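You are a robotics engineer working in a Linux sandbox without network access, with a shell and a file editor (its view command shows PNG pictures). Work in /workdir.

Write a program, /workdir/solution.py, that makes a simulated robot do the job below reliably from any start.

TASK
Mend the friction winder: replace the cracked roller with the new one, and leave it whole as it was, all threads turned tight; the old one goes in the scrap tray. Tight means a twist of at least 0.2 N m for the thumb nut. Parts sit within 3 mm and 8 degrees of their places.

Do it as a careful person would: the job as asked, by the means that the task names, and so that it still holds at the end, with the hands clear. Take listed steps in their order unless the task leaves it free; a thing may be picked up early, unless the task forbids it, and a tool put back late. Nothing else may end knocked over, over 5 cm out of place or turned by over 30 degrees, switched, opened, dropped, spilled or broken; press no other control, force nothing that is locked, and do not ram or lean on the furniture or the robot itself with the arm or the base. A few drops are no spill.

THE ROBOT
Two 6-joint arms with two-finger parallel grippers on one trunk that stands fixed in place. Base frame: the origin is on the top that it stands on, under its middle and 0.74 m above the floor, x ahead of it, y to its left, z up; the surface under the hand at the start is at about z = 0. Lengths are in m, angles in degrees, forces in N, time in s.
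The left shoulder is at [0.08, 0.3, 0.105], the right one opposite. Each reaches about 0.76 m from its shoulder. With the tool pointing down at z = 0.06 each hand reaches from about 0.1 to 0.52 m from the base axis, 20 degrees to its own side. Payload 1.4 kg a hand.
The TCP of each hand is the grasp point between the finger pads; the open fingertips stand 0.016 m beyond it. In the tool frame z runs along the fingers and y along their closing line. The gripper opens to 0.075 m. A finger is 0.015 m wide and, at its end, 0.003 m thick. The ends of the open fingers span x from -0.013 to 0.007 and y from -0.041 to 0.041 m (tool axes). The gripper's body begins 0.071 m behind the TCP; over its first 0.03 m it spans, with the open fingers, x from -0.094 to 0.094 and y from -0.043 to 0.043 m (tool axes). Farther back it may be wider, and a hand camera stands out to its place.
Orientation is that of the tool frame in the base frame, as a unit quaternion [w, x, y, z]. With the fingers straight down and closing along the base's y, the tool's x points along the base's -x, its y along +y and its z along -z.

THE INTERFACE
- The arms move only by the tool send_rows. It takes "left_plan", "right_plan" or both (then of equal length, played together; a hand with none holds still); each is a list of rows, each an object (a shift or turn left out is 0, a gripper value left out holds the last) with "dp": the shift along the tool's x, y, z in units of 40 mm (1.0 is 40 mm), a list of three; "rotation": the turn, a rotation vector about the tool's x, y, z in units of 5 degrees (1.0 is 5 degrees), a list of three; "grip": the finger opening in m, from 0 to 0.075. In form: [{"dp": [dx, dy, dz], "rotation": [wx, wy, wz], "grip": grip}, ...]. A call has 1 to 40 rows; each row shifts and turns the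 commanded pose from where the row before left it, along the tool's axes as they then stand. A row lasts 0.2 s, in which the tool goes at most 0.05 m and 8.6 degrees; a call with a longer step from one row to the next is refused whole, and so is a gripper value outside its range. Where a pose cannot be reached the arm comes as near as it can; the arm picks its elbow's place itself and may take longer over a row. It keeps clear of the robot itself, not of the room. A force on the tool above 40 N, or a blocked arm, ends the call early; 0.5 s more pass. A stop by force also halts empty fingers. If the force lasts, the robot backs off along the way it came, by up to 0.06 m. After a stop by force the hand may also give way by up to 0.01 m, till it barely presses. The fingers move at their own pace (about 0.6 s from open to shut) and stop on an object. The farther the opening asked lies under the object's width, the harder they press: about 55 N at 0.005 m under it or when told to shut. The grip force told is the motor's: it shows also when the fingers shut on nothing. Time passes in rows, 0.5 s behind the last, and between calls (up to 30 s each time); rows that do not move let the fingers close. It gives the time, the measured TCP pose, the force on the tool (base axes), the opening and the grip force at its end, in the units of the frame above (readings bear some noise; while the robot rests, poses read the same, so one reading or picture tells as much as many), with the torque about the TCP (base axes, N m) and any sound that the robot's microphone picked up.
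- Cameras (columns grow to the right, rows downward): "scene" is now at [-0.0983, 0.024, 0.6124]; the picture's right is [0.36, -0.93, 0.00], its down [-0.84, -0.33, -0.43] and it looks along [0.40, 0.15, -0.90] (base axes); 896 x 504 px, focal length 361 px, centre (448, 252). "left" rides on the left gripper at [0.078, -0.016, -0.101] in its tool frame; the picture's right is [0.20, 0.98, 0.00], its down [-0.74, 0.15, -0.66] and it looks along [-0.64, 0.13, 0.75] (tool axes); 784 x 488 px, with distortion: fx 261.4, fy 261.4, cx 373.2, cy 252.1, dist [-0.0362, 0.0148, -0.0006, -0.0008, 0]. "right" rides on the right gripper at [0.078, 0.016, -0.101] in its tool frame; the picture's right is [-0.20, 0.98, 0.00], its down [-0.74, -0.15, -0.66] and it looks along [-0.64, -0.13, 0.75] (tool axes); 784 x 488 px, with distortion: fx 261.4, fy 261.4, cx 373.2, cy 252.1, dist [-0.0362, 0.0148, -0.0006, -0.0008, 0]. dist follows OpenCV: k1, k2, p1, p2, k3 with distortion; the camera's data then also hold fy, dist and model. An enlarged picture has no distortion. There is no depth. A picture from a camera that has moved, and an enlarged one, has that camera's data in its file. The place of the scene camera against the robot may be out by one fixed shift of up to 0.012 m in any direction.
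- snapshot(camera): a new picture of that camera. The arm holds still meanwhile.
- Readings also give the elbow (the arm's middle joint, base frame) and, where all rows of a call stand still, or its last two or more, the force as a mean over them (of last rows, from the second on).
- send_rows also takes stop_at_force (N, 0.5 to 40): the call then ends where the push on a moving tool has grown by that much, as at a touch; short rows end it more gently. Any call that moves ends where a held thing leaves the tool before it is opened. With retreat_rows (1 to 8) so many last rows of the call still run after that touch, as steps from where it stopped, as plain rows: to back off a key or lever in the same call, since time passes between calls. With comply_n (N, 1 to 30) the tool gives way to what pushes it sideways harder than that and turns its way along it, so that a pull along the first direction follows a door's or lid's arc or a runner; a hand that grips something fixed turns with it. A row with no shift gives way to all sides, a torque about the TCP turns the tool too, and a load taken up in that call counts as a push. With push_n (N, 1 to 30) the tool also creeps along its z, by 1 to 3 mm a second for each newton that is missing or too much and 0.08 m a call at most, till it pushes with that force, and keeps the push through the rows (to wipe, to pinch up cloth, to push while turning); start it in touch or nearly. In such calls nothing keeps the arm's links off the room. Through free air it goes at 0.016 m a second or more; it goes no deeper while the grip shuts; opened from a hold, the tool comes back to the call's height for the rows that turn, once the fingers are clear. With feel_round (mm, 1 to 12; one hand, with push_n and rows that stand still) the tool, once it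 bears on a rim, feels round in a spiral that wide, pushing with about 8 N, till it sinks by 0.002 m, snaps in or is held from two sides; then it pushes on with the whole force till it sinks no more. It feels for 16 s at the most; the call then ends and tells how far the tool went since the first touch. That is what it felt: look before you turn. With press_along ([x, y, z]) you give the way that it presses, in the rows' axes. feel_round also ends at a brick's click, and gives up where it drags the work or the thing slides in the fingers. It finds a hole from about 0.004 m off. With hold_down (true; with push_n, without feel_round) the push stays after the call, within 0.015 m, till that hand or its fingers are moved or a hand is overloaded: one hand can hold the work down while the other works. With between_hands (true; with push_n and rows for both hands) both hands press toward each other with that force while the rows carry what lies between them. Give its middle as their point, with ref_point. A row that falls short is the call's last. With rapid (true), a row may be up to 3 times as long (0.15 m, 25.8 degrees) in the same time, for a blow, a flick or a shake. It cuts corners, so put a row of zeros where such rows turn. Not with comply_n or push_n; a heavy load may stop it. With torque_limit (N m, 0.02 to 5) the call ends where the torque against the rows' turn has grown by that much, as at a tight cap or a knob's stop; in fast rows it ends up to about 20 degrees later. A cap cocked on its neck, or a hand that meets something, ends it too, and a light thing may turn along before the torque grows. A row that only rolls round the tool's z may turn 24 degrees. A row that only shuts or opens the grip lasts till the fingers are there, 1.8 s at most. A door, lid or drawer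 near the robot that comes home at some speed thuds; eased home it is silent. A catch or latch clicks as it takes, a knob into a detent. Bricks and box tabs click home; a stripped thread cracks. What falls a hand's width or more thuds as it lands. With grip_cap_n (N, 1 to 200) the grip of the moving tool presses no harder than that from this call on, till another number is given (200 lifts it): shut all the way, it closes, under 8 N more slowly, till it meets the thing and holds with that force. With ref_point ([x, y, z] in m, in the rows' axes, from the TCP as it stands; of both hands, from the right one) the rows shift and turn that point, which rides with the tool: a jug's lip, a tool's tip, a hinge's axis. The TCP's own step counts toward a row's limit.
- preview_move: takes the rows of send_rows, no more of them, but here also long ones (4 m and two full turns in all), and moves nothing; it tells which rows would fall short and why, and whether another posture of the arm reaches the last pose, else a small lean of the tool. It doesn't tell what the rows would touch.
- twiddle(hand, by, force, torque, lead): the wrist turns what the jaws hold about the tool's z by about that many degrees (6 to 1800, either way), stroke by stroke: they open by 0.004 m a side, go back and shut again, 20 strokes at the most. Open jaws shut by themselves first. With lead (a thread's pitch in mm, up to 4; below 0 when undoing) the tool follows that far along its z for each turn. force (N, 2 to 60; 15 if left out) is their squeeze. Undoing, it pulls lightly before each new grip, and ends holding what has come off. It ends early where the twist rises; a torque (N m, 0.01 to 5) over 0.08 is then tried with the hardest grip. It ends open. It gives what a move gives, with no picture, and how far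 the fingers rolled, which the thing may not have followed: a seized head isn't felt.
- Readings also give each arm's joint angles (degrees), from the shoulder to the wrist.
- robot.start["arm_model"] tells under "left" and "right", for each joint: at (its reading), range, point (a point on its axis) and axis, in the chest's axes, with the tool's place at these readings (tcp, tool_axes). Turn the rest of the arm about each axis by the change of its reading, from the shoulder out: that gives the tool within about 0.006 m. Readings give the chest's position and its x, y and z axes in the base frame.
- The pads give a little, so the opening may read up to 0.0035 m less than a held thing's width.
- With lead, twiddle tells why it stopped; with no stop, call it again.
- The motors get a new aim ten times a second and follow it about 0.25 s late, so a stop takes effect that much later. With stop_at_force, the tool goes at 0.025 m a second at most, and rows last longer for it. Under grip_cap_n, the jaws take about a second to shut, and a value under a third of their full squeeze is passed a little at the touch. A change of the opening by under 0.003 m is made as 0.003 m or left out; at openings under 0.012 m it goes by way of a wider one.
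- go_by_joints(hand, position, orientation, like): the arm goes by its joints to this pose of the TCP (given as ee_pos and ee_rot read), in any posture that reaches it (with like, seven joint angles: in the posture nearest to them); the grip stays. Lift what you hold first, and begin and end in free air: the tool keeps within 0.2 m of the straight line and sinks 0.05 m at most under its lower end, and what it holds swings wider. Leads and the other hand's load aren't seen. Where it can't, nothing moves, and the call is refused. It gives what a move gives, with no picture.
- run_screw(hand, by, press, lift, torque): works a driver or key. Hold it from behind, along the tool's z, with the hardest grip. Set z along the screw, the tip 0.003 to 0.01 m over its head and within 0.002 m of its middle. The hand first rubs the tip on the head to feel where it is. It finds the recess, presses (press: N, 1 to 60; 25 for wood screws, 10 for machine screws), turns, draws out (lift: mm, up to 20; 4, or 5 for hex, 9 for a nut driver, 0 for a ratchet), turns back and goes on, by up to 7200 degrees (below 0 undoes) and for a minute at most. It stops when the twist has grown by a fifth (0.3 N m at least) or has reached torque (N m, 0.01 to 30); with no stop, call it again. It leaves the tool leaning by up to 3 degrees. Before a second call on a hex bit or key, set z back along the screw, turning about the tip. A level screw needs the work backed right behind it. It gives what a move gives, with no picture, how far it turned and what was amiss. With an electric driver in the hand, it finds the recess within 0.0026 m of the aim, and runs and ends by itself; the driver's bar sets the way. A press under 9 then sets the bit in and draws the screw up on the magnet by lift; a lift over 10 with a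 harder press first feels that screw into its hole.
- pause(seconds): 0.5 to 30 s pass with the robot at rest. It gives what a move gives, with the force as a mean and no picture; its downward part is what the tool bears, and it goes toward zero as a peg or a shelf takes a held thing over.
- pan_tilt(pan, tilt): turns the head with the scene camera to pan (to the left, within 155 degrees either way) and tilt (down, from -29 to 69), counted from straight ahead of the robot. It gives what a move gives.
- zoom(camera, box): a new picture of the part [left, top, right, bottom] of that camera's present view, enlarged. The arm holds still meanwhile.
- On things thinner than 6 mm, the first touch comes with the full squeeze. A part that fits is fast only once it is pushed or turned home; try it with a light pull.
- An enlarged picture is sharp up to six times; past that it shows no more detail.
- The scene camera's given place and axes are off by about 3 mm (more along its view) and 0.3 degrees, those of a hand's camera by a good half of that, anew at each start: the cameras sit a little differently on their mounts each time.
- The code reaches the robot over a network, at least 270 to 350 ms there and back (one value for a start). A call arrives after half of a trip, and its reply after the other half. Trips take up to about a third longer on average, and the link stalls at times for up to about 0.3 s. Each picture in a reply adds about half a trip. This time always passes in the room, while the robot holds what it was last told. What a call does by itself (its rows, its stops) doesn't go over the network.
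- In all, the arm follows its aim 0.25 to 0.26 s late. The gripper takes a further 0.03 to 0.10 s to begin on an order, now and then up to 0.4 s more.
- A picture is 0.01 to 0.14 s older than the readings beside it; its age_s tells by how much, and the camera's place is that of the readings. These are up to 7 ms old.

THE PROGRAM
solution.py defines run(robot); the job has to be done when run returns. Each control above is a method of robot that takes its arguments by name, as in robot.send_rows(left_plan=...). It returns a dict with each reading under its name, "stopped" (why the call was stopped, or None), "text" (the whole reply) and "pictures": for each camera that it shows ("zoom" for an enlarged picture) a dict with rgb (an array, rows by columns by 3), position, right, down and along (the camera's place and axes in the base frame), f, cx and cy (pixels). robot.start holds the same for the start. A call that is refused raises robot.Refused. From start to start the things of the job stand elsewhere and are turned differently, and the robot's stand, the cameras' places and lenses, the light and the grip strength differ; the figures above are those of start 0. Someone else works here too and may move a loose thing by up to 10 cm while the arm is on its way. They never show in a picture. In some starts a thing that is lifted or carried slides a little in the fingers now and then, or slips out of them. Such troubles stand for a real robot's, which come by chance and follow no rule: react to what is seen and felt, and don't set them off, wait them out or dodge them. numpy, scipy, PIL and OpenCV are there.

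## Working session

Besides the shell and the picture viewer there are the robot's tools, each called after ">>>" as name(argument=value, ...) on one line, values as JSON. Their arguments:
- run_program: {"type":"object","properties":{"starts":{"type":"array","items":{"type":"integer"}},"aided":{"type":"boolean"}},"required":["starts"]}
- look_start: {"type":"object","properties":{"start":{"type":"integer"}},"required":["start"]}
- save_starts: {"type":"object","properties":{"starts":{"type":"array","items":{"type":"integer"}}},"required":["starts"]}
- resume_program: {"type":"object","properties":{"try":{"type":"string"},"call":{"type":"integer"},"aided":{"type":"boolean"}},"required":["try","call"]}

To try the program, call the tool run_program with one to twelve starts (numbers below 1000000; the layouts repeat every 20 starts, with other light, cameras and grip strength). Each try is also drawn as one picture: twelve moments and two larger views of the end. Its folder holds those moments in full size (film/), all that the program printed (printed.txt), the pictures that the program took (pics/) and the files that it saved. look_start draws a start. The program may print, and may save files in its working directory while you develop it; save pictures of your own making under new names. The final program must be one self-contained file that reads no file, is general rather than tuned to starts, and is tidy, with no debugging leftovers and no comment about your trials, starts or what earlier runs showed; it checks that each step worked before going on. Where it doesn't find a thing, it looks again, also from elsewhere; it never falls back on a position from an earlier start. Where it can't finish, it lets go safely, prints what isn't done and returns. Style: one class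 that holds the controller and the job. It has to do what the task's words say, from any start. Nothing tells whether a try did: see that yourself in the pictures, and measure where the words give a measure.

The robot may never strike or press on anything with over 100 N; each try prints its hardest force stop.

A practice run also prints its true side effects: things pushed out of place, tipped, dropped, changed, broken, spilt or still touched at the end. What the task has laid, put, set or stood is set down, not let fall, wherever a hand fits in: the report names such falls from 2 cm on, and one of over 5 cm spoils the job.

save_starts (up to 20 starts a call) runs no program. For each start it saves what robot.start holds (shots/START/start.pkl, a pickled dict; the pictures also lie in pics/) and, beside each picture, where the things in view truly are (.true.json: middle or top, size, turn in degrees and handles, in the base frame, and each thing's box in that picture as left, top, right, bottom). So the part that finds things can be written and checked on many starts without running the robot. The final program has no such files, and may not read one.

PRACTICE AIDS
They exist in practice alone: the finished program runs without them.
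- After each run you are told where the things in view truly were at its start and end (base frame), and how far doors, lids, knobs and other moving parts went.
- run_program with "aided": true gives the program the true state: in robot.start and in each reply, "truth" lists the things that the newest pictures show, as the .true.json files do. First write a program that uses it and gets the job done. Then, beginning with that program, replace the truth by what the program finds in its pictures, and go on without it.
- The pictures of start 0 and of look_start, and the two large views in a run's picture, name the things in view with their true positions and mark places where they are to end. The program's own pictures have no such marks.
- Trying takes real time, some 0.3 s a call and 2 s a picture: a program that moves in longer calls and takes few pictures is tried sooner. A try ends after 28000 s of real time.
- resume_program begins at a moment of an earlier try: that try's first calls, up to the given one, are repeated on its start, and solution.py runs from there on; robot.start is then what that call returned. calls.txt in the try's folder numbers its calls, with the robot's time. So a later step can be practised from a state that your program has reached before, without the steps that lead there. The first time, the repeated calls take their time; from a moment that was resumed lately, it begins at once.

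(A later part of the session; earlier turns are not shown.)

```bash
cd /workdir && ls && ls src dev runs && wc -l src/*.py && cat dev/mk.sh && cat src/a_geom.py src/b_parts.py
```

```text
__pycache__
dev
pics
runs
shots
solution.py
src
start0
dev:
core.py
e1.py
e2.py
e3.py
fitdims.py
kin.py
kin5.pkl
lib0.py
mk.sh
s1.py
s2.py
s3.py
sheet.py
t1.py
t2.py
t3.py
t4.py
t5.py
t6.py
u1.py
u2.py
u3.py
u4.py
u5.py
u6.py
u7.py
u8.py
u9.py
vis0.py
x1.py
x2.py
x3.py
x4.py
x5.py
x6.py
x7.py
y1.py
y2.py
y3.py
y4.py
y5.py

runs:
002_start0
003_start0
004_start0
005_start0
006_start0
007_start0
008_start0
009_start0
010_start0
011_start0
012_start0
013_start0
013_start3
014_start3
015_start0
016_start0
017_start1
017_start11
017_start14
017_start16
017_start2
017_start7
018_start16
019_start0
019_start16
020_start0
020_start16
021_start0
022_start0

src:
a_geom.py
b_parts.py
c_ctl.py
d_move.py
e_see.py
f_job.py
z_dev.py
  330 src/a_geom.py
   59 src/b_parts.py
  115 src/c_ctl.py
  127 src/d_move.py
  171 src/e_see.py
  322 src/f_job.py
   89 src/z_dev.py
 1213 total
#!/bin/bash
cd /workdir; cat src/[a-y]_*.py src/z_dev.py dev/$1.py > solution.py; cat src/[a-y]_*.py src/z_dev.py > dev/core.py; python3 -m py_compile solution.py
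from functools import cache
from itertools import islice
from types import SimpleNamespace

import cv2
import numpy as np
from numpy.linalg import inv, norm
from scipy.spatial import ConvexHull, cKDTree
from scipy.spatial.transform import Rotation

# ---------------------------------------------------------------- rigid poses


def pose(shift=(0, 0, 0), turn=(0, 0, 0)):
    """A 4 x 4 pose from a shift and a rotation vector."""
    matrix = np.eye(4)
    matrix[:3, :3] = cv2.Rodrigues(np.radians(np.asarray(turn, float)))[0]
    matrix[:3, 3] = shift
    return matrix


def frame(axes, origin):
    """The pose that has these (rounded) axes and this origin."""
    left, _, right = np.linalg.svd(np.transpose(axes))
    matrix = pose(origin)
    matrix[:3, :3] = left @ right
    return matrix


def twist(matrix):
    """The shift and the rotation vector of a pose, as six numbers."""
    return np.r_[matrix[:3, 3], Rotation.from_matrix(matrix[:3, :3]).as_rotvec(degrees=True)]


def offset(start, end):
    """The shift and the turn, in world axes, that lead from one pose to another."""
    return np.r_[end[:3, 3] - start[:3, 3], twist(end @ inv(start))[3:]]


def nudged(matrix, change):
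    """The pose shifted, and turned about its own origin, along the world's axes."""
    result = pose(turn=change[3:]) @ matrix
    result[:3, 3] = matrix[:3, 3] + change[:3]
    return result


def raised(matrix, height):
    return pose((0, 0, height)) @ matrix


def place(matrix, points):
    return np.asarray(points, float) @ matrix[:3, :3].T + matrix[:3, 3]


def heading(matrix):
    """The turn of a pose about the vertical, going by its y axis."""
    return np.degrees(np.arctan2(-matrix[0, 1], matrix[1, 1]))


def lean(matrix):
    """The angle between a pose's z axis and the vertical."""
    return np.degrees(np.arccos(np.clip(matrix[2, 2], -1, 1)))


def upright(position, yaw=0.0):
    return pose(position, (0, 0, yaw))


def downward(position, yaw, pitch=0.0):
    """A tool pose with the fingers down, looking along yaw, the tips tilted ahead by pitch."""
    return upright(position, yaw) @ pose(turn=(0, 180 - pitch, 0))


def wrapped(angle, period=360.0):
    return (angle + period / 2) % period - period / 2


# ---------------------------------------------------------------- shapes


def skin(hull):
    """Points spread over the faces of a convex hull."""
    random = np.random.default_rng(0)
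    faces = hull[ConvexHull(hull).simplices]
    areas = norm(np.cross(faces[:, 1] - faces[:, 0], faces[:, 2] - faces[:, 0]), axis=1) / 2
    faces = faces[random.choice(len(faces), 30 + min(int(areas.sum() / 15), 500), p=areas / areas.sum())]
    return np.vstack([hull, np.einsum("nk,nkd->nd", random.dirichlet([0.5] * 3, len(faces)), faces)])


def shape(*pieces):
    """Joins pieces to a shape: rings, lines and flanks show as edges, hulls hide things."""
    joined = {key: [item for piece in pieces for item in piece.get(key, [])]
              for key in ("rings", "lines", "flanks", "hulls")}
    return SimpleNamespace(planes=[np.unique(ConvexHull(hull).equations.round(5), axis=0)
                                   for hull in joined["hulls"]],
                           cloud=np.vstack([skin(hull) for hull in joined["hulls"]]),
                           corners=np.vstack(joined["hulls"]), **joined)


def turned(profile, y=0.0, rings=()):
    """A round piece from its (height, radius) profile, with the rings that show on it."""
    around = np.linspace(0, 2 * np.pi, 20, endpoint=False)
    steps = [(low, high) for low, high in zip(profile, profile[1:]) if high[0] > low[0]]
    return {"rings": [(y, z, radius) for z, radius in rings],
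            "flanks": [(y, *low, *high) for low, high in steps],
            "hulls": [np.vstack([np.c_[radius * np.cos(around), y + radius * np.sin(around),
                                       np.full(20, z)] for z, radius in step]) for step in steps]}


def block(x_range, y_range, z_range, edges_at=()):
    """A box with its outline showing at the given heights."""
    outline = [(x_range[i], y_range[j]) for i, j in ((0, 0), (1, 0), (1, 1), (0, 1))]
    return {"lines": [((*outline[i - 1], z), (*outline[i], z)) for z in edges_at for i in range(4)],
            "hulls": [np.array([(*corner, z) for corner in outline for z in z_range], float)]}


@cache
def gripper_shape(width):
    """The fingers, the gripper's body and its camera at this opening, in tool axes."""
    pieces = [block((-90, 5), (-60, 60), (-100, -66)), block((82, 100), (-40, 40), (-125, -104))]
    for side in (1, -1):
        def at(x, thickness, z):
            return np.array([x, side * (width / 2 + thickness), z])
        front, heel, back = at(7, 0, 16), at(-5.4, 0, 16), at(-41.6, 1.6, -25)
        tip, knee, root = at(7, 3.0, 16), at(7, 7.8, -10.9), at(7, 23.4, -48)
        pieces.append({"lines": [(a + 0.1 * (b - a), b + 0.1 * (a - b)) for a, b in
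                                 ((front, heel), (heel, back), (tip, knee), (knee, root))] + [(front, tip)],
                       "hulls": [np.array([front, heel, tip, knee, at(-5.4, 3, 16), at(7, 1, -10.9),
                                           at(-29, 1, -10.9), at(-29, 7, -10.9)]),
                                 np.array([knee, at(7, 1, -10.9), at(-29, 1, -10.9), at(-29, 7, -10.9),
                                           at(7, 2, -68), at(7, 32, -68), at(-80, 2, -68), at(-80, 25, -68)])]})
    return shape(*pieces)


def edge_points(form, eye, spacing):
    """Points on the edges of a shape as seen from eye, and the edges' directions there."""
    lines = [np.array(line, float) for line in form.lines]
    for y, z0, r0, z1, r1 in form.flanks:
        sight = (r0 + (r1 - r0) * (eye[2] - z0) / (z1 - z0)) / np.hypot(eye[0], eye[1] - y)
        if abs(sight) < 1:
            for angle in np.arctan2(eye[1] - y, eye[0]) + np.array([1, -1]) * np.arccos(sight):
                lines.append(np.array([(r * np.cos(angle), y + r * np.sin(angle), z)
                                       for z, r in ((z0, r0), (z1, r1))]))
    points, ways = [], []
    for start, end in lines:
        count = max(1, int(norm(end - start) / spacing))
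        points.append(start + np.outer((np.arange(count) + 0.5) / count, end - start))
        ways.append(np.tile((end - start) / norm(end - start), (count, 1)))
    for y, z, radius in form.rings:
        angle = np.linspace(0, 2 * np.pi, max(16, int(2 * np.pi * radius / spacing)), endpoint=False)
        points.append(np.c_[radius * np.cos(angle), y + radius * np.sin(angle), np.full(len(angle), z)])
        ways.append(np.c_[-np.sin(angle), np.cos(angle), 0 * angle])
    return np.vstack(points), np.vstack(ways)


def hidden(things, eye, points):
    """Which of the points one of the things hides from eye."""
    result = np.zeros(len(points), bool)
    for thing in things:
        local = place(inv(thing.pose), points)
        rays = place(inv(thing.pose), eye) - local
        for planes in thing.shape.planes:
            depth = -(local @ planes[:, :3].T + planes[:, 3] + getattr(thing, "margin", 0.15))
            rate = rays @ planes[:, :3].T
            crossing = depth / np.where(np.abs(rate) < 1e-9, 1e-9, rate)
            result |= (np.where(rate < 0, crossing, 0).max(1).clip(0)
                       < np.where(rate >= 0, crossing, 1).min(1).clip(None, 1))
    return result


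# ---------------------------------------------------------------- pictures


def pixels(view, points):
    """Where world points lie in the picture."""
    local = (np.asarray(points, float) - view.pose[:3, 3]) @ view.pose[:3, :3]
    return local[..., :2] / np.maximum(local[..., 2:], 1.0) * view.f + view.centre


def on_level(view, spots, height):
    """The world points at this height that lie at these pixels."""
    spots = np.atleast_2d(spots)
    rays = np.c_[(spots - view.centre) / view.f, np.ones(len(spots))] @ view.pose[:3, :3].T
    return view.pose[:3, 3] + rays * (height - view.pose[2, 3]) / np.minimum(rays[:, 2:], -0.05)


def in_picture(view, spots, border=5):
    return np.all((spots >= border) & (spots < np.array(view.size) - border), axis=-1)


def visible_edges(view, things, others, spacing):
    """The world points and directions of the things' edges that show in the picture."""
    eye = view.pose[:3, 3]
    found = [(thing.pose, *edge_points(thing.shape, place(inv(thing.pose), eye), spacing)) for thing in things]
    points = np.vstack([place(at, local) for at, local, _ in found])
    ways = np.vstack([way @ at[:3, :3].T for at, _, way in found])
    shown = in_picture(view, pixels(view, points))
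    shown[shown] = ~hidden(things + others, eye, points[shown])
    return points[shown], ways[shown]


def edge_normals(view, points, ways):
    along = pixels(view, points + 0.1 * ways) - pixels(view, points)
    return along[..., ::-1] * (1, -1) / (norm(along, axis=-1, keepdims=True) + 1e-9)


def edge_offsets(view, spots, normals, blur):
    """How far along each normal the picture's edge lies, and how sure that is (0 to 1)."""
    steps = np.arange(-int(3 * blur) - 2, int(3 * blur) + 2.1, 0.5)
    grid = spots[:, None] + steps[None, :, None] * normals[:, None]
    along = (normals[:, ::-1] * (1, -1))[:, None]
    profile = sum(cv2.remap(view.smooth, (grid + side * along).astype(np.float32), None, cv2.INTER_LINEAR,
                            borderMode=cv2.BORDER_REPLICATE) for side in (-1.5, 0, 1.5)) / 3
    slope = norm(profile[:, 2:] - profile[:, :-2], axis=2)
    before, middle, after = slope[:, :-2], slope[:, 1:-1], slope[:, 2:]
    distance = steps[2:-2] + 0.25 * (before - after) / np.minimum(before - 2 * middle + after, -1e-6)
    peak = (middle > before) & (middle >= after) & (middle > 3.5)
    weight = peak * np.minimum(middle / 14, 1) * np.exp(-0.5 * (distance / blur) ** 2)
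    total = weight.sum(1)
    return (weight * distance).sum(1) / (total + 1e-9), np.minimum(total, 1)


def align(view, things, others, pivot, spread, start=None, blurs=(5, 3.5, 2.5, 1.7, 1.2, 1, 1), spacing=1.5):
    """Moves the things as one till their edges lie on the picture's.

    spread is how far they may shift along and turn about the pivot's axes. Returns that
    motion in the world, the share of the edges that was found, and the number of edge points.
    """
    change = np.zeros(6) if start is None else np.array(start, float)
    for stage, blur in enumerate(blurs):
        if stage % 2 == 0:
            motion = pivot @ pose(change[:3], change[3:]) @ inv(pivot)
            moved = [SimpleNamespace(shape=thing.shape, pose=motion @ thing.pose) for thing in things]
            points, ways = visible_edges(view, moved, others, spacing)
            if len(points) < 12:
                return SimpleNamespace(motion=np.eye(4), change=change, score=0.0, count=0)
            back = inv(motion @ pivot)
            local, ways = place(back, points), ways @ back[:3, :3].T
        for _ in range(2):
            at = pivot @ pose(change[:3], change[3:])
            spots = pixels(view, place(at, local))
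            normals = edge_normals(view, place(at, local), ways @ at[:3, :3].T)
            error, sure = edge_offsets(view, spots, normals, blur)
            trials = [pivot @ pose(tried[:3], tried[3:]) for tried in change + 0.01 * np.eye(6)]
            slopes = np.array([((pixels(view, place(trial, local)) - spots) * normals).sum(1) / 0.01
                               for trial in trials])
            weighted = slopes * sure / (1.5 * blur) ** 2
            prior = 1 / np.square(spread)
            change += np.linalg.solve(weighted @ slopes.T + np.diag(prior), weighted @ error - prior * change)
    return SimpleNamespace(motion=pivot @ pose(change[:3], change[3:]) @ inv(pivot), change=change,
                           score=float(sure.mean()), count=len(sure))


def edge_maps(view, blur):
    """For eight edge directions: how near each pixel is to such an edge (0 to 1)."""
    across, down = (cv2.Sobel(view.smooth, cv2.CV_32F, *order) / 8 for order in ((1, 0), (0, 1)))
    whole = np.sqrt((across ** 2 + down ** 2).sum(2))
    maps = []
    for angle in np.arange(8) * np.pi / 8:
        slope = norm(across * np.float32(np.cos(angle)) + down * np.float32(np.sin(angle)), axis=2)
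        strength = np.clip((slope - 3) / 10, 0, 1) * (slope > 0.92 * whole)
        maps.append(cv2.GaussianBlur(cv2.dilate(strength, np.ones((blur, blur))), (0, 0), blur / 3))
    return np.array(maps)


def search(view, things, others, pivot, spread, blur=7, draws=12000, keep=6):
    """Like align, but tries many starts first, for things whose place is only roughly known."""
    points, ways = visible_edges(view, things, others, 1.5)
    if len(points) < 12:
        return align(view, things, others, pivot, spread)
    random = np.random.default_rng(0)
    chosen = random.permutation(len(points))[:140]
    local = place(inv(pivot), points[chosen])
    ends = place(inv(pivot), points[chosen] + 0.1 * ways[chosen])
    maps = edge_maps(view, blur)

    def scores(changes):
        turns = Rotation.from_rotvec(changes[:, 3:], degrees=True).as_matrix().transpose(0, 2, 1)
        spots, next_spots = (pixels(view, place(pivot, source @ turns + changes[:, None, :3]))
                             for source in (local, ends))
        along = next_spots - spots
        direction = np.rint(np.arctan2(-along[..., 0], along[..., 1]) * 8 / np.pi).astype(int) % 8
        index = np.clip(np.rint(spots).astype(int), 0, np.array(view.size) - 1)
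        return (maps[direction, index[..., 1], index[..., 0]] * in_picture(view, spots)).mean(1)

    changes = random.normal(size=(draws, 6)) * spread
    merit = np.concatenate([scores(batch) for batch in np.array_split(changes, 1 + draws // 3000)])
    best = changes[np.argsort(-merit)[:60]]
    for scale in (0.2, 0.12, 0.07, 0.04):
        trials = best[:, None] + random.normal(size=(len(best), 50, 6)) * spread * scale
        trials[:, 0] = best
        merit = scores(trials.reshape(-1, 6)).reshape(len(best), 50)
        best = trials[np.arange(len(best)), merit.argmax(1)]
    fits = [align(view, things, others, pivot, spread, start, blurs=(3.5, 2.5, 1.7, 1.2, 1))
            for start in best[np.argsort(-merit.max(1))[:keep]]]
    most = max(fit.count for fit in fits)
    return max(fits, key=lambda fit: fit.score * min(1.0, fit.count / (0.8 * most + 1)))



def tints(view, height=0.0):
    """The picture on the TABLE grid at this height, as log red and blue to green, and log green.

    They are counted from the table's own values, which takes out the light and the camera's cast.
    """
    spots = pixels(view, TABLE + (0, 0, height))
    red, green, blue = np.moveaxis(cv2.remap(view.smooth, spots.astype(np.float32), None, cv2.INTER_LINEAR), -1, 0) + 4
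    values = np.log(np.stack([red / green, blue / green, green]))
    wood = in_picture(view, spots) & (values[0] > 0.08) & (values[0] < 0.45) & (values[1] < -0.18) & (values[2] > 4)
    return np.where(in_picture(view, spots), values - np.median(values[:, wood], axis=1)[:, None, None], np.nan)


def patches(mask, gap, least):
    """The poses of the larger patches of a mask on the TABLE grid, with y along their longer side."""
    closed = cv2.morphologyEx(cv2.morphologyEx(mask.astype(np.uint8), cv2.MORPH_OPEN, np.ones((2, 2))),
                              cv2.MORPH_CLOSE, np.ones((gap // CELL, gap // CELL)))
    count, labels, stats, _ = cv2.connectedComponentsWithStats(closed)
    found = []
    for label in sorted(range(1, count), key=lambda label: -stats[label, cv2.CC_STAT_AREA]):
        if stats[label, cv2.CC_STAT_AREA] * CELL ** 2 >= least:
            centre, sides, angle = cv2.minAreaRect(TABLE[labels == label][:, :2].astype(np.float32))
            found.append(SimpleNamespace(pose=upright((*centre, 0), angle + 90 * (sides[0] > sides[1])),
                                         sides=sorted(sides)))
    return found


def cells(points):
    """The indices on the TABLE grid of the cells that these points lie over."""
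    index = np.rint((np.asarray(points)[..., :2] - TABLE[0, 0, :2]) / CELL).astype(int)
    return tuple(np.moveaxis(np.clip(index, 0, np.array(TABLE.shape[:2]) - 1), -1, 0))


# ---------------------------------------------------------------- the things

CELL = 2
TABLE = np.stack(np.meshgrid(np.arange(0, 560, CELL), np.arange(-500, 640, CELL), 0.0, indexing="ij"), -1)[:, :, 0]

STUD_Y, SHAFT_Y, PIN_Y = 101.8, 30.0, -43.3
STUD_TOP, SHAFT_TOP, PIN_TOP = 57.2, 65.0, 64.0
BASE = shape(block((-57.6, 57.6), (-119.4, 119.4), (0, 12.4), [12.4]),
             *[turned([(12, 9), (40, 9), (40, 3), (STUD_TOP, 3)], y, [(40, 9)]) for y in (STUD_Y, -STUD_Y)],
             turned([(12, 4), (PIN_TOP, 4)], PIN_Y))
WHEEL = shape(turned([(0, 54.9), (17.3, 54.9), (17.3, 7.9), (51, 7.9)], rings=[(17.3, 54.9), (17.3, 47.8)]))
BAR = shape(block((-15, 15), (-115.8, 115.8), (0, 8), [0, 8]),
            {"rings": [(SHAFT_Y, 8, 8.4), (PIN_Y, 8, 4.2), (STUD_Y, 8, 3.1), (-STUD_Y, 8, 3.1)]})
NUT = shape(turned([(0, 9), (5, 9), (5, 12.7), (14.8, 12.7), (16, 11.8)], rings=[(5, 12.7), (16, 11.8), (16, 3.25)]))
CONE = shape(turned([(0, 34), (3.8, 34), (3.8, 20), (71, 18), (74, 15)], rings=[(3.8, 34), (74, 15)]))
CRANK = shape(turned([(0, 13), (25, 13)], rings=[(25, 12.9)]), block((-6.8, 6.8), (11, 40), (18, 24.6), [24.6]),
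              turned([(24.6, 6.9), (50, 6.9), (53, 4)], 34, rings=[(50, 6.9), (53, 4)]))
ROLLER = shape(turned([(0, 16), (2, 18), (20, 18), (22, 16)], rings=[(2, 18), (20, 18), (22, 7), (22, 4.25)]))
TRAY = shape(*[block(x, y, (0, 28)) for x, y in (((-50, -47), (-60, 60)), ((47, 50), (-60, 60)),
                                                 ((-50, 50), (-60, -57)), ((-50, 50), (57, 60)))])
TRAY_FLOOR = 4.0
STAND = np.vstack([place(pose((x, y, z)), shape(turned([(0, radius), (50, radius)])).cloud)
                   for x, y, radius, top in ((10, 0, 50, 350), (60, 300, 45, 100), (60, -300, 45, 100))
                   for z in range(0, top, 50)])
PITCH, THREAD = 1.0, 6.0
TWIST = 0.36
OPENING = 15.0


def resting(form, turn):
    """The pose of a shape that lies on the table, turned so."""
    return raised(pose(turn=turn), -place(pose(turn=turn), form.corners)[:, 2].min())


def kind(form, seat, peg=0.0, colour=None, contact=(0, 0, 0), width=0.0, spins=range(0, 360, 15), tilt=0,
         lies=(0, 0, 0)):
    """What is known of a part.

    seat is its place on the winder and peg the height that its foot has to clear to come off.
    The fingertips take it at contact, where it is width wide, looking along one of the spins and
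    best with this tilt. Set down on the table it comes to lie turned by lies.
    """
    return dict(shape=form, seat=pose(seat), rise=peg - seat[2], colour=colour, contact=contact, width=width,
                spins=spins, tilt=tilt, rest=resting(form, lies))


# Colours as tints gives them: red and blue.
CREAM, STEEL, GREY, BRASS, ORANGE = (-0.15, 0.26), (-0.19, 0.35), (-0.16, 0.29), (0.05, -0.42), (0.43, -0.17)
KINDS = {"base": kind(BASE, (0, 0, 0)),
         "wheel": kind(WHEEL, (0, SHAFT_Y, 14)),
         "cone": kind(CONE, (0, PIN_Y, 49), PIN_TOP, CREAM, (0, 0, 45), 37),
         "crank": kind(CRANK, (0, SHAFT_Y, 50), SHAFT_TOP, CREAM, (0, 0, 14), 25, [-90], -15, (-34, 0, 0)),
         "crank-end nut": kind(NUT, (0, STUD_Y, 48), STUD_TOP, BRASS, (0, 0, 8.5), 24.5),
         "cone-end nut": kind(NUT, (0, -STUD_Y, 48), STUD_TOP, BRASS, (0, 0, 8.5), 24.5),
         "bar": kind(BAR, (0, 0, 40), SHAFT_TOP, STEEL, (0, -4, 6.5), 29.5, [-90, 90]),
         "cracked roller": kind(ROLLER, (0, PIN_Y, 14), PIN_TOP, GREY, (0, 0, 14), 35),
         "new roller": kind(ROLLER, (0, PIN_Y, 14), PIN_TOP, ORANGE, (0, 0, 14), 35)}
```

```bash
cd /workdir && cat src/c_ctl.py src/d_move.py
```

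```text
JOINTS = [0, 1, 3, 4, 5, 6]
# An arm's errors: its joints' zeros, its stand against the winder, its tool, and its joints' passing play.
ERROR_SPREAD = np.r_[[1.5, 1.5, 1.5, 3, 3, 3], [12, 12, 10, 0.8, 0.8, 1],
                     [1.5, 1.5, 1.5, 0.3, 0.3, 0.3], [0.1, 0.1, 0.1, 0.2, 0.2, 0.2]]
CREEP = np.r_[np.zeros(6), [0.15, 0.15, 0, 0, 0, 0.05], np.zeros(12)]
SIGHT_SPREAD = np.array([0.1, 0.1, 0.1, 0.06, 0.06, 0.06])
# The robot steers these two balls round the hand away from the axis of the arm's foot.
HAND_BALLS, BALL_RADII, FOOT_HEIGHT = [(101, -23, -84), (-25, -2, -44)], (72, 136), 96


class Mender:
    def __init__(self, robot):
        self.robot = robot
        self.hands = {name: self.new_hand(name) for name in ("left", "right")}
        self.hand = self.hands["left"]
        self.read(robot.start)
        for hand in self.hands.values():
            hand.command = hand.reading
        self.parts = {}
        self.held = None
        self.winder = np.eye(4)
        self.head = self.head_error = np.eye(4)
        self.walls = np.zeros((0, 3))
        self.bare = None

    # ------------------------------------------------------------ the arms' model

    def new_hand(self, name):
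        start = self.robot.start
        model, chest = start["arm_model"][name], 1000 * np.array(start["chest position"])
        axes = np.array(model["axis"])[JOINTS]
        tool = frame(model["tool_axes"], chest + 1000 * np.array(model["tcp"]))
        camera = self.camera_pose(start["pictures"][name])
        mount = inv(frame(model["tool_axes"], 1000 * np.array(start[name + "_ee_pos"]))) @ camera
        return SimpleNamespace(
            name=name, zero=np.array(model["at"])[JOINTS], limits=np.array(model["range"])[JOINTS].T,
            points=chest + 1000 * np.array(model["point"])[JOINTS], axes=axes / norm(axes, axis=1)[:, None],
            tool=tool, stated_mount=mount, mount=mount, errors=np.zeros(24),
            doubt=np.diag(ERROR_SPREAD ** 2), seen_at=np.zeros(6))

    @staticmethod
    def camera_pose(picture):
        return frame([picture["right"], picture["down"], picture["along"]], 1000 * np.array(picture["position"]))

    def chain(self, angles):
        """The tool's pose at these joint angles, and how it moves with each of them."""
        hand, matrix, points, axes = self.hand, np.eye(4), [], []
        for point, axis, angle in zip(hand.points, hand.axes, angles - hand.zero):
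            points.append(place(matrix, point))
            axes.append(matrix[:3, :3] @ axis)
            joint = pose(turn=axis * angle)
            joint[:3, 3] = point - joint[:3, :3] @ point
            matrix = matrix @ joint
        matrix = matrix @ hand.tool
        return matrix, np.c_[np.radians(np.cross(axes, matrix[:3, 3] - np.array(points))), axes].T

    def solve(self, target, guess=None):
        """The joint angles that put the model's tool at target."""
        if guess is None:
            reach = target[:2, 3] - self.hand.points[0, :2]
            bearing = np.degrees(np.arctan2(reach[1], reach[0]))
            roll = wrapped(heading(target) - bearing)
            guess = np.array([bearing * self.hand.axes[0, 2], 5, 105, 70, 90, roll * self.hand.axes[5, 2]])
        angles = np.array(guess, float)
        for _ in range(30):
            matrix, slopes = self.chain(angles)
            error = offset(matrix, target)
            if norm(error) < 0.01:
                return angles
            step = np.linalg.solve(slopes.T @ slopes + 1e-4 * np.eye(6), slopes.T @ error)
            angles += step * min(1.0, 20 / np.abs(step).max())
        return None

    def true_pose(self, reading=None):
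        """Where the tool truly is when it reads so."""
        angles = self.solve(self.hand.reading if reading is None else reading, self.hand.angles)
        return self.pose_at(angles, self.hand.errors)

    def pose_at(self, angles, errors):
        return (self.winder @ pose(errors[6:9], errors[9:12]) @ inv(self.winder)
                @ self.chain(angles + errors[:6] + errors[18:])[0] @ pose(errors[12:15], errors[15:18]))

    def angles_for(self, target, guess=None):
        """The joint readings at which the tool is truly at target, or None."""
        errors = self.hand.errors
        angles = self.solve(self.winder @ inv(pose(errors[6:9], errors[9:12])) @ inv(self.winder) @ target
                            @ inv(pose(errors[12:15], errors[15:18])), guess)
        return None if angles is None else angles - errors[:6] - errors[18:]

    def room(self, target):
        """How far, with the tool at target, the joints stay off their ends and the hand off the arm's foot."""
        angles = self.angles_for(target)
        if angles is None:
            return -90.0
        balls = place(self.chain(angles)[0], HAND_BALLS) - (*self.hand.points[0, :2], FOOT_HEIGHT)
        balls[:, 2] = balls[:, 2].clip(0)
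        return min(*(angles - self.hand.limits[0]), *(self.hand.limits[1] - angles), *(norm(balls, axis=1) - BALL_RADII))

    def learn(self, reading, seen):
        """Updates the arm's errors (a Kalman step) from a true tool pose that the hand's camera gave."""
        hand = self.hand
        angles = self.solve(reading, hand.angles)
        kept = np.r_[np.ones(18), np.full(6, np.exp(-0.2 - np.abs(angles - hand.seen_at).max() / 30))]
        prior = errors = hand.errors * kept
        doubt = hand.doubt * np.outer(kept, kept) + np.diag(ERROR_SPREAD ** 2 * (1 - kept ** 2) + CREEP ** 2)
        for _ in range(3):
            expected = self.pose_at(angles, errors)
            slopes = np.array([offset(expected, self.pose_at(angles, tried)) / 0.01
                               for tried in errors + 0.01 * np.eye(24)]).T
            gain = doubt @ slopes.T @ inv(slopes @ doubt @ slopes.T + np.diag(SIGHT_SPREAD ** 2))
            errors = prior + gain @ (offset(expected, seen) + slopes @ (errors - prior))
        hand.errors, hand.doubt, hand.seen_at = errors, doubt - gain @ slopes @ doubt, angles

    # ------------------------------------------------------------ moving

    def read(self, reply):
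        for name, hand in self.hands.items():
            w, x, y, z = reply[name + "_ee_rot"]
            hand.reading = pose(1000 * np.array(reply[name + "_ee_pos"]),
                                Rotation.from_quat([x, y, z, w]).as_rotvec(degrees=True))
            hand.angles = np.array(reply[name + "_joint angles"])[JOINTS]
            hand.width = 1000 * reply[name + "_gripper_width"]
            hand.push, hand.twist = reply[name + "_ft_force"][2], reply[name + "_wrist_torque"][2]
        self.reply = reply
        return reply

    def send(self, commands, grip=None, **options):
        """Leads the commanded pose through these poses, one row each. Returns why it stopped early."""
        hand = self.hand
        for first in range(0, len(commands), 40):
            rows = []
            for command in commands[first:first + 40]:
                step = twist(inv(hand.command) @ command)
                rows.append({"dp": (step[:3] / 40).tolist(), "rotation": (step[3:] / 5).tolist()})
                hand.command = command
            if grip is not None and first == 0:
                rows[0]["grip"] = float(np.clip(grip, 0, 75)) / 1000
            reply = self.read(self.robot.send_rows(**{hand.name + "_plan": rows}, **options))
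            stopped = reply["stopped"] or ("out of reach" if "out of reach" in reply["text"] else None)
            if stopped:
                hand.command = hand.reading
            if self.held and hand.width < 0.6 * self.held.width:
                raise LookupError(f"the {self.held.name} has left the fingers")
            if stopped:
                return stopped
        return None

    def lines(self, targets, stride):
        """The commands that take the tool along straight lines through these true poses."""
        commands = [self.hand.command]
        for target in targets:
            angles = self.angles_for(target)
            if angles is None:
                raise RuntimeError("a pose is out of the arm's reach")
            start = commands[-1]
            change = offset(start, self.chain(angles)[0])
            count = int(np.ceil(max(norm(change[:3]) / stride, norm(change[3:]) / 8.2, 1e-6)))
            commands += [nudged(start, change * i / count) for i in range(1, count + 1)]
        return commands[1:]

    def strain(self, *targets, stride=4.0, **options):
        """Commands the tool through these poses, against whatever holds it back."""
        return self.send(self.lines(targets, stride), **options)

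    def move(self, *targets, stride=25.0, **options):
        """Moves through free air. The soft joints end off the command, so the next move counts from the reading."""
        stopped = self.strain(*targets, stride=stride, **options)
        if stopped or norm(self.lag()[:3]) > 15:
            raise RuntimeError(f"the {self.hand.name} hand was held up: {stopped or 'it met something'}")
        self.hand.command = self.hand.reading

    def settle(self, target, within):
        """Repeats a short move till the soft joints have got the tool there."""
        for _ in range(5):
            error = offset(self.true_pose(), target)
            if norm(error[:3] * (1, 1, 0.6)) < within and norm(error[3:]) < within:
                return
            self.move(target, stride=4.0)

    def lag(self):
        """How far the command lies beyond the tool: the joints press with about 0.8 N for each mm of it."""
        return offset(self.hand.reading, self.hand.command)

    def grip(self, width):
        self.send([self.hand.command] * 2, width)

    # ------------------------------------------------------------ planning

    def obstacles(self, *skipped):
        """The surfaces of all that the hand must keep off, ready for distance queries."""
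        return cKDTree(np.vstack([self.walls, STAND] + [
            place(part.pose, part.shape.cloud) for part in self.parts.values()
            if part.state != "lost" and not any(part is other for other in (self.held, *skipped))]))

    @staticmethod
    def gap(obstacles, points):
        return min(30.0, obstacles.query(points, distance_upper_bound=30)[0].min())

    def ease(self, tool, width, obstacles, rise):
        """How well the hand fits in at this pose and can go up from it; from 1 on it has all the room it needs."""
        points = place(tool, gripper_shape(round(width)).cloud)
        merit = min(self.gap(obstacles, points) / 10, 1 + (points[:, 2].min() - 0.5) / 3)
        for height in (0, rise):
            merit = min(merit, self.room(raised(tool, height)) / 5) if merit > 0.2 else merit
        return merit

    def lifted(self, tool, height):
        """The tool's pose at this height, leant outward as far as the arm needs to get there."""
        reach = tool[:2, 3] - self.hand.points[0, :2]
        for angle in range(0, 60, 5):
            tried = nudged(tool, np.r_[0, 0, height - tool[2, 3], np.array([reach[1], -reach[0], 0]) * angle / norm(reach)])
            if self.room(tried) > 2:
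                return tried
        raise RuntimeError(f"a place is out of the {self.hand.name} arm's reach")

    def travel(self, target, grip=None):
        """Goes up, across and down to target, no higher than it takes to clear everything."""
        hand, start, obstacles = self.hand, self.true_pose(), self.obstacles()
        points = np.vstack([gripper_shape(round(width)).cloud[::2] for width in (hand.width, grip or hand.width)]
                           + ([place(self.held.in_hand, self.held.shape.cloud)] if self.held else []))
        best = None
        for height in max(start[2, 3], target[2, 3]) + np.arange(0, 170, 8):
            ends = [self.angles_for(self.lifted(end, height)) for end in (start, target)]
            count = 1 + int(max(np.abs(ends[1] - ends[0]).max() / 6, norm(offset(start, target)[:2]) / 12))
            path = [self.pose_at(angles, hand.errors) for angles in np.linspace(*ends, count + 1)]
            clear = min(min(self.gap(obstacles, place(tool, points)), place(tool, points)[:, 2].min()) for tool in path)
            if best is None or clear > best[0] + 1:
                best = clear, path
            if clear >= 11:
                break
        if best[0] < 4:
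            raise RuntimeError("there is no clear way for the hand")
        self.move(*best[1][:-1:2], best[1][-1], target, stride=30.0, grip=grip)

    def withdraw(self):
        """Takes the hand up and out to its own side, clear of the work and of the scene camera's view."""
        side = np.sign(self.hand.points[0, 1])
        self.move(self.lifted(self.true_pose(), self.true_pose()[2, 3] + 45))
        self.travel(downward((*(self.hand.points[0, :2] + (60, 230 * side)), 170), 75 * side))
```

```bash
cd /workdir && cat src/e_see.py
```

```text
    # ------------------------------------------------------------ seeing

    def picture(self, camera, points=None, margin=10, least=200):
        """A picture without distortion, enlarged to show these world points."""
        whole = self.robot.start["pictures"][camera]
        size = np.array(whole["rgb"].shape[1::-1])
        low, high = 0 * size, size
        if points is not None:
            at = self.head_error @ self.head if camera == "scene" else self.true_pose() @ self.hand.mount
            spots = np.clip(pixels(SimpleNamespace(pose=at, f=whole["f"], centre=(whole["cx"], whole["cy"])), points), 0, size)
            half = np.minimum(np.maximum(np.ptp(spots, axis=0) / 2 + margin, size * least / size[0] / 2), size / 2)
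            middle = np.clip((spots.min(0) + spots.max(0)) / 2, half, size - half)
            low, high = middle - half, middle + half
        shot = self.robot.zoom(camera=camera, box=[int(value) for value in (*low, *high)])["pictures"]["zoom"]
        view = SimpleNamespace(size=shot["rgb"].shape[1::-1], f=shot["f"], centre=np.array([shot["cx"], shot["cy"]]),
                               smooth=cv2.GaussianBlur(shot["rgb"].astype(np.float32), (0, 0), 0.8))
        if camera == "scene":
            self.head = self.camera_pose(shot)
            view.pose, view.gripper = self.head_error @ self.head, []
        else:
            view.reading = self.camera_pose(shot) @ inv(self.hand.stated_mount)
            self.put_camera(view, self.true_pose(view.reading))
        return view

    def put_camera(self, view, tool):
        """Sets the hand's pose in one of its pictures, and with it that of what it holds."""
        view.tool, view.pose = tool, tool @ self.hand.mount
        view.gripper = [SimpleNamespace(shape=gripper_shape(round(self.hand.width)), pose=tool, margin=-0.8)]
        if self.held:
            self.held.pose = tool @ self.held.in_hand

    def hiding(self, view, things):
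        """All else that may hide the things in a picture."""
        return view.gripper + [part for part in self.parts.values()
                               if part.state != "lost" and not any(part is thing for thing in things)]

    def find_fingers(self):
        """Measures where the hand's camera sits against the fingers."""
        hand, form = self.hand, gripper_shape(self.hand.width)
        view = self.picture(hand.name, place(self.true_pose(), np.vstack(form.hulls[2::2])), 35)
        fit = search(view, [SimpleNamespace(shape=form, pose=view.tool)], [], view.tool,
                     np.array([2.5, 2.5, 2.5, 0.1, 0.1, 0.1]), draws=2000)
        if fit.score > 0.4:
            hand.mount = inv(pose(fit.change[:3], fit.change[3:])) @ hand.mount
        return fit.score > 0.4

    def take_bearings(self, rough=False):
        """Looks at the winder with the hand's camera and corrects the arm's model by it."""
        fixed = [part for part in self.parts.values() if part.state == "seated"]
        view = self.picture(self.hand.name, np.vstack([place(part.pose, part.shape.corners) for part in fixed]),
                            40 if rough else 8, 330)
        others = self.hiding(view, fixed)
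        if rough:
            fit = search(view, fixed, others, view.tool, np.array([9, 9, 7, 3, 3, 3.0]), blur=9, draws=30000)
        else:
            fit = align(view, fixed, others, view.tool, np.array([2, 2, 2, 0.7, 0.7, 0.7]))
            if fit.score < 0.6:
                fit = search(view, fixed, others, view.tool, np.array([4, 4, 3, 1, 1, 1.5]))
        if fit.score > 0.5 and fit.count > 250:
            self.put_camera(view, inv(fit.motion) @ view.tool)
            self.learn(view.reading, view.tool)
            return True
        return False

    def locate(self, part, spread=(4, 4, 1.5, 1, 1, 3)):
        """Looks for a part with the hand's camera near where it is expected."""
        view = self.picture(self.hand.name, place(part.pose, part.shape.corners), 45)
        pivot = pose(place(part.pose, part.contact))
        fit = search(view, [part], self.hiding(view, [part]), pivot, np.array(spread, float), draws=4000)
        if fit.score > 0.5:
            part.pose = fit.motion @ part.pose
        return fit.score > 0.5

    def check_grasp(self):
        """Measures how the held part sits in the fingers. Returns how far it is from where it was thought."""
        part = self.held
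        view = self.picture(self.hand.name, place(self.true_pose() @ part.in_hand, part.shape.corners), 25, 260)
        others, pivot = self.hiding(view, [part]), view.tool @ pose((0, 0, 11))
        fit = align(view, [part], others, pivot, np.array([1.2, 0.8, 0.8, 0.7, 1.2, 0.7]))
        if fit.score < 0.75:
            wider = search(view, [part], others, pivot, np.array([4, 1, 4, 1.5, 8, 1.5]))
            fit = wider if wider.score > fit.score + 0.08 else fit
        if fit.score > 0.4:
            part.pose = fit.motion @ part.pose
            part.in_hand = inv(view.tool) @ part.pose
        return norm(fit.change)

    def survey(self):
        """Finds the winder, the scrap tray and the bare table with the scene camera."""
        for pan, tilt in ((20, 55), (0, 62), (35, 48), (-20, 55)):
            self.read(self.robot.pan_tilt(pan=pan, tilt=tilt))
            view = self.picture("scene")
            if (self.parts or self.find_winder(view)) and self.find_tray(view):
                break
        else:
            raise RuntimeError("the winder and the scrap tray weren't both found")
        view.pose = self.head_error @ self.head
        red, blue, green = np.abs(tints(view))
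        taken = cv2.morphologyEx(1 - ((red < 0.09) & (blue < 0.15) & (green < 0.5)).astype(np.uint8),
                                 cv2.MORPH_OPEN, np.ones((3, 3)))
        self.bare = CELL * cv2.distanceTransform(np.pad(1 - taken, 1), cv2.DIST_L2, 5)[1:-1, 1:-1]
        labels = cv2.connectedComponents(taken * (TABLE[..., 0] > self.winder[0, 3] + 80) * np.isfinite(red))[1]
        tall = np.isin(labels, labels[-1][labels[-1] > 0]).astype(np.uint8)
        rim = TABLE[tall > cv2.erode(tall, np.ones((3, 3)))][::3]
        self.walls = np.vstack([rim + (0, 0, height) for height in range(0, 200, 10)])

    def find_winder(self, overview):
        """Finds the winder by its teal plate, and fits the whole of it to an enlarged picture."""
        red, blue, _ = tints(overview, 12)
        for patch in patches((red < -0.36) & (blue < 0.45), 50, 4000)[:3]:
            view = self.picture("scene", place(patch.pose, BASE.corners * 1.25))
            fits = []
            for guess in (patch.pose, patch.pose @ pose(turn=(0, 0, 180))):
                things = [SimpleNamespace(shape=known["shape"], pose=guess @ known["seat"])
                          for name, known in KINDS.items() if name != "new roller"]
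                fit = search(view, things, [], guess, np.array([6, 8, 7, 0.3, 0.3, 3]), keep=3)
                fits.append((fit.score, fit.motion @ guess))
            score, found = max(fits, key=lambda entry: entry[0])
            if score > 0.6:
                self.winder = upright((*found[:2, 3], 0), heading(found))
                self.head_error = self.winder @ inv(found)
                overview.pose = self.head_error @ self.head
                for name, known in KINDS.items():
                    seat = self.winder @ known["seat"]
                    self.parts[name] = SimpleNamespace(**{**known, "name": name, "seat": seat, "pose": seat,
                                                          "state": "lost" if name == "new roller" else "seated"})
                return True
        return False

    def find_tray(self, view):
        """Finds the scrap tray, the one large red thing."""
        red, blue, _ = tints(view, 16)
        for patch in patches((red > 0.35) & (blue > 0.08), 30, 4000):
            if 85 < patch.sides[0] < 135 and 105 < patch.sides[1] < 155:
                self.parts["scrap tray"] = SimpleNamespace(name="scrap tray", shape=TRAY, pose=patch.pose, state="loose")
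                return True
        return False


    def spot(self, part, camera):
        """Looks for a lost part wherever this camera shows its colour."""
        overview = self.picture(camera)
        height = place(part.rest, part.shape.corners)[:, 2].mean()
        red, blue, _ = tints(overview, height)
        mask = (np.abs(red - part.colour[0]) < 0.11) & (np.abs(blue - part.colour[1]) < 0.17)
        mask &= norm(TABLE[..., :2] - self.hand.points[0, :2], axis=2) < 520
        mask[mask] = ~hidden(self.hiding(overview, [part]), overview.pose[:3, 3], TABLE[mask] + (0, 0, height))
        span = np.ptp(part.shape.corners, axis=0).max()
        found = [(0.5, None)]
        for patch in [patch for patch in patches(mask, 12, 150) if 0.5 * span < patch.sides[1] < 2 * span][:6]:
            view = self.picture(camera, place(patch.pose, span * np.array([(-1, -1, 0), (1, -1, 0), (-1, 1, 0), (1, 1, 0.5)])))
            for yaw in [0] if len(part.spins) > 2 else range(0, 360, 45):
                guess = patch.pose @ upright((0, 0, 0), yaw) @ part.rest
                guess[:2, 3] += patch.pose[:2, 3] - place(guess, part.shape.corners)[:, :2].mean(0)
                fit = search(view, [SimpleNamespace(shape=part.shape, pose=guess)], self.hiding(view, [part]),
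                             patch.pose, np.array([6, 6, 3, 1, 1, 15.0]), draws=3000, keep=2)
                found.append((fit.score * (fit.count > 30), fit.motion @ guess))
        best = max(found, key=lambda entry: entry[0])[1]
        if best is not None:
            part.pose, part.state = best, "loose"
        return best is not None

    def seek(self, part):
        """Looks for a lost part from one place after another."""
        for bearing in (15, -35, -70, 45):
            ahead = upright(self.hand.points[0] * (1, 1, 0), bearing)
            self.travel(downward(place(ahead, (220, 0, 175)), bearing), 75)
            self.take_bearings()
            if self.spot(part, self.hand.name) or self.spot(part, "scene"):
                return
        raise RuntimeError(f"the {part.name} wasn't found")
```

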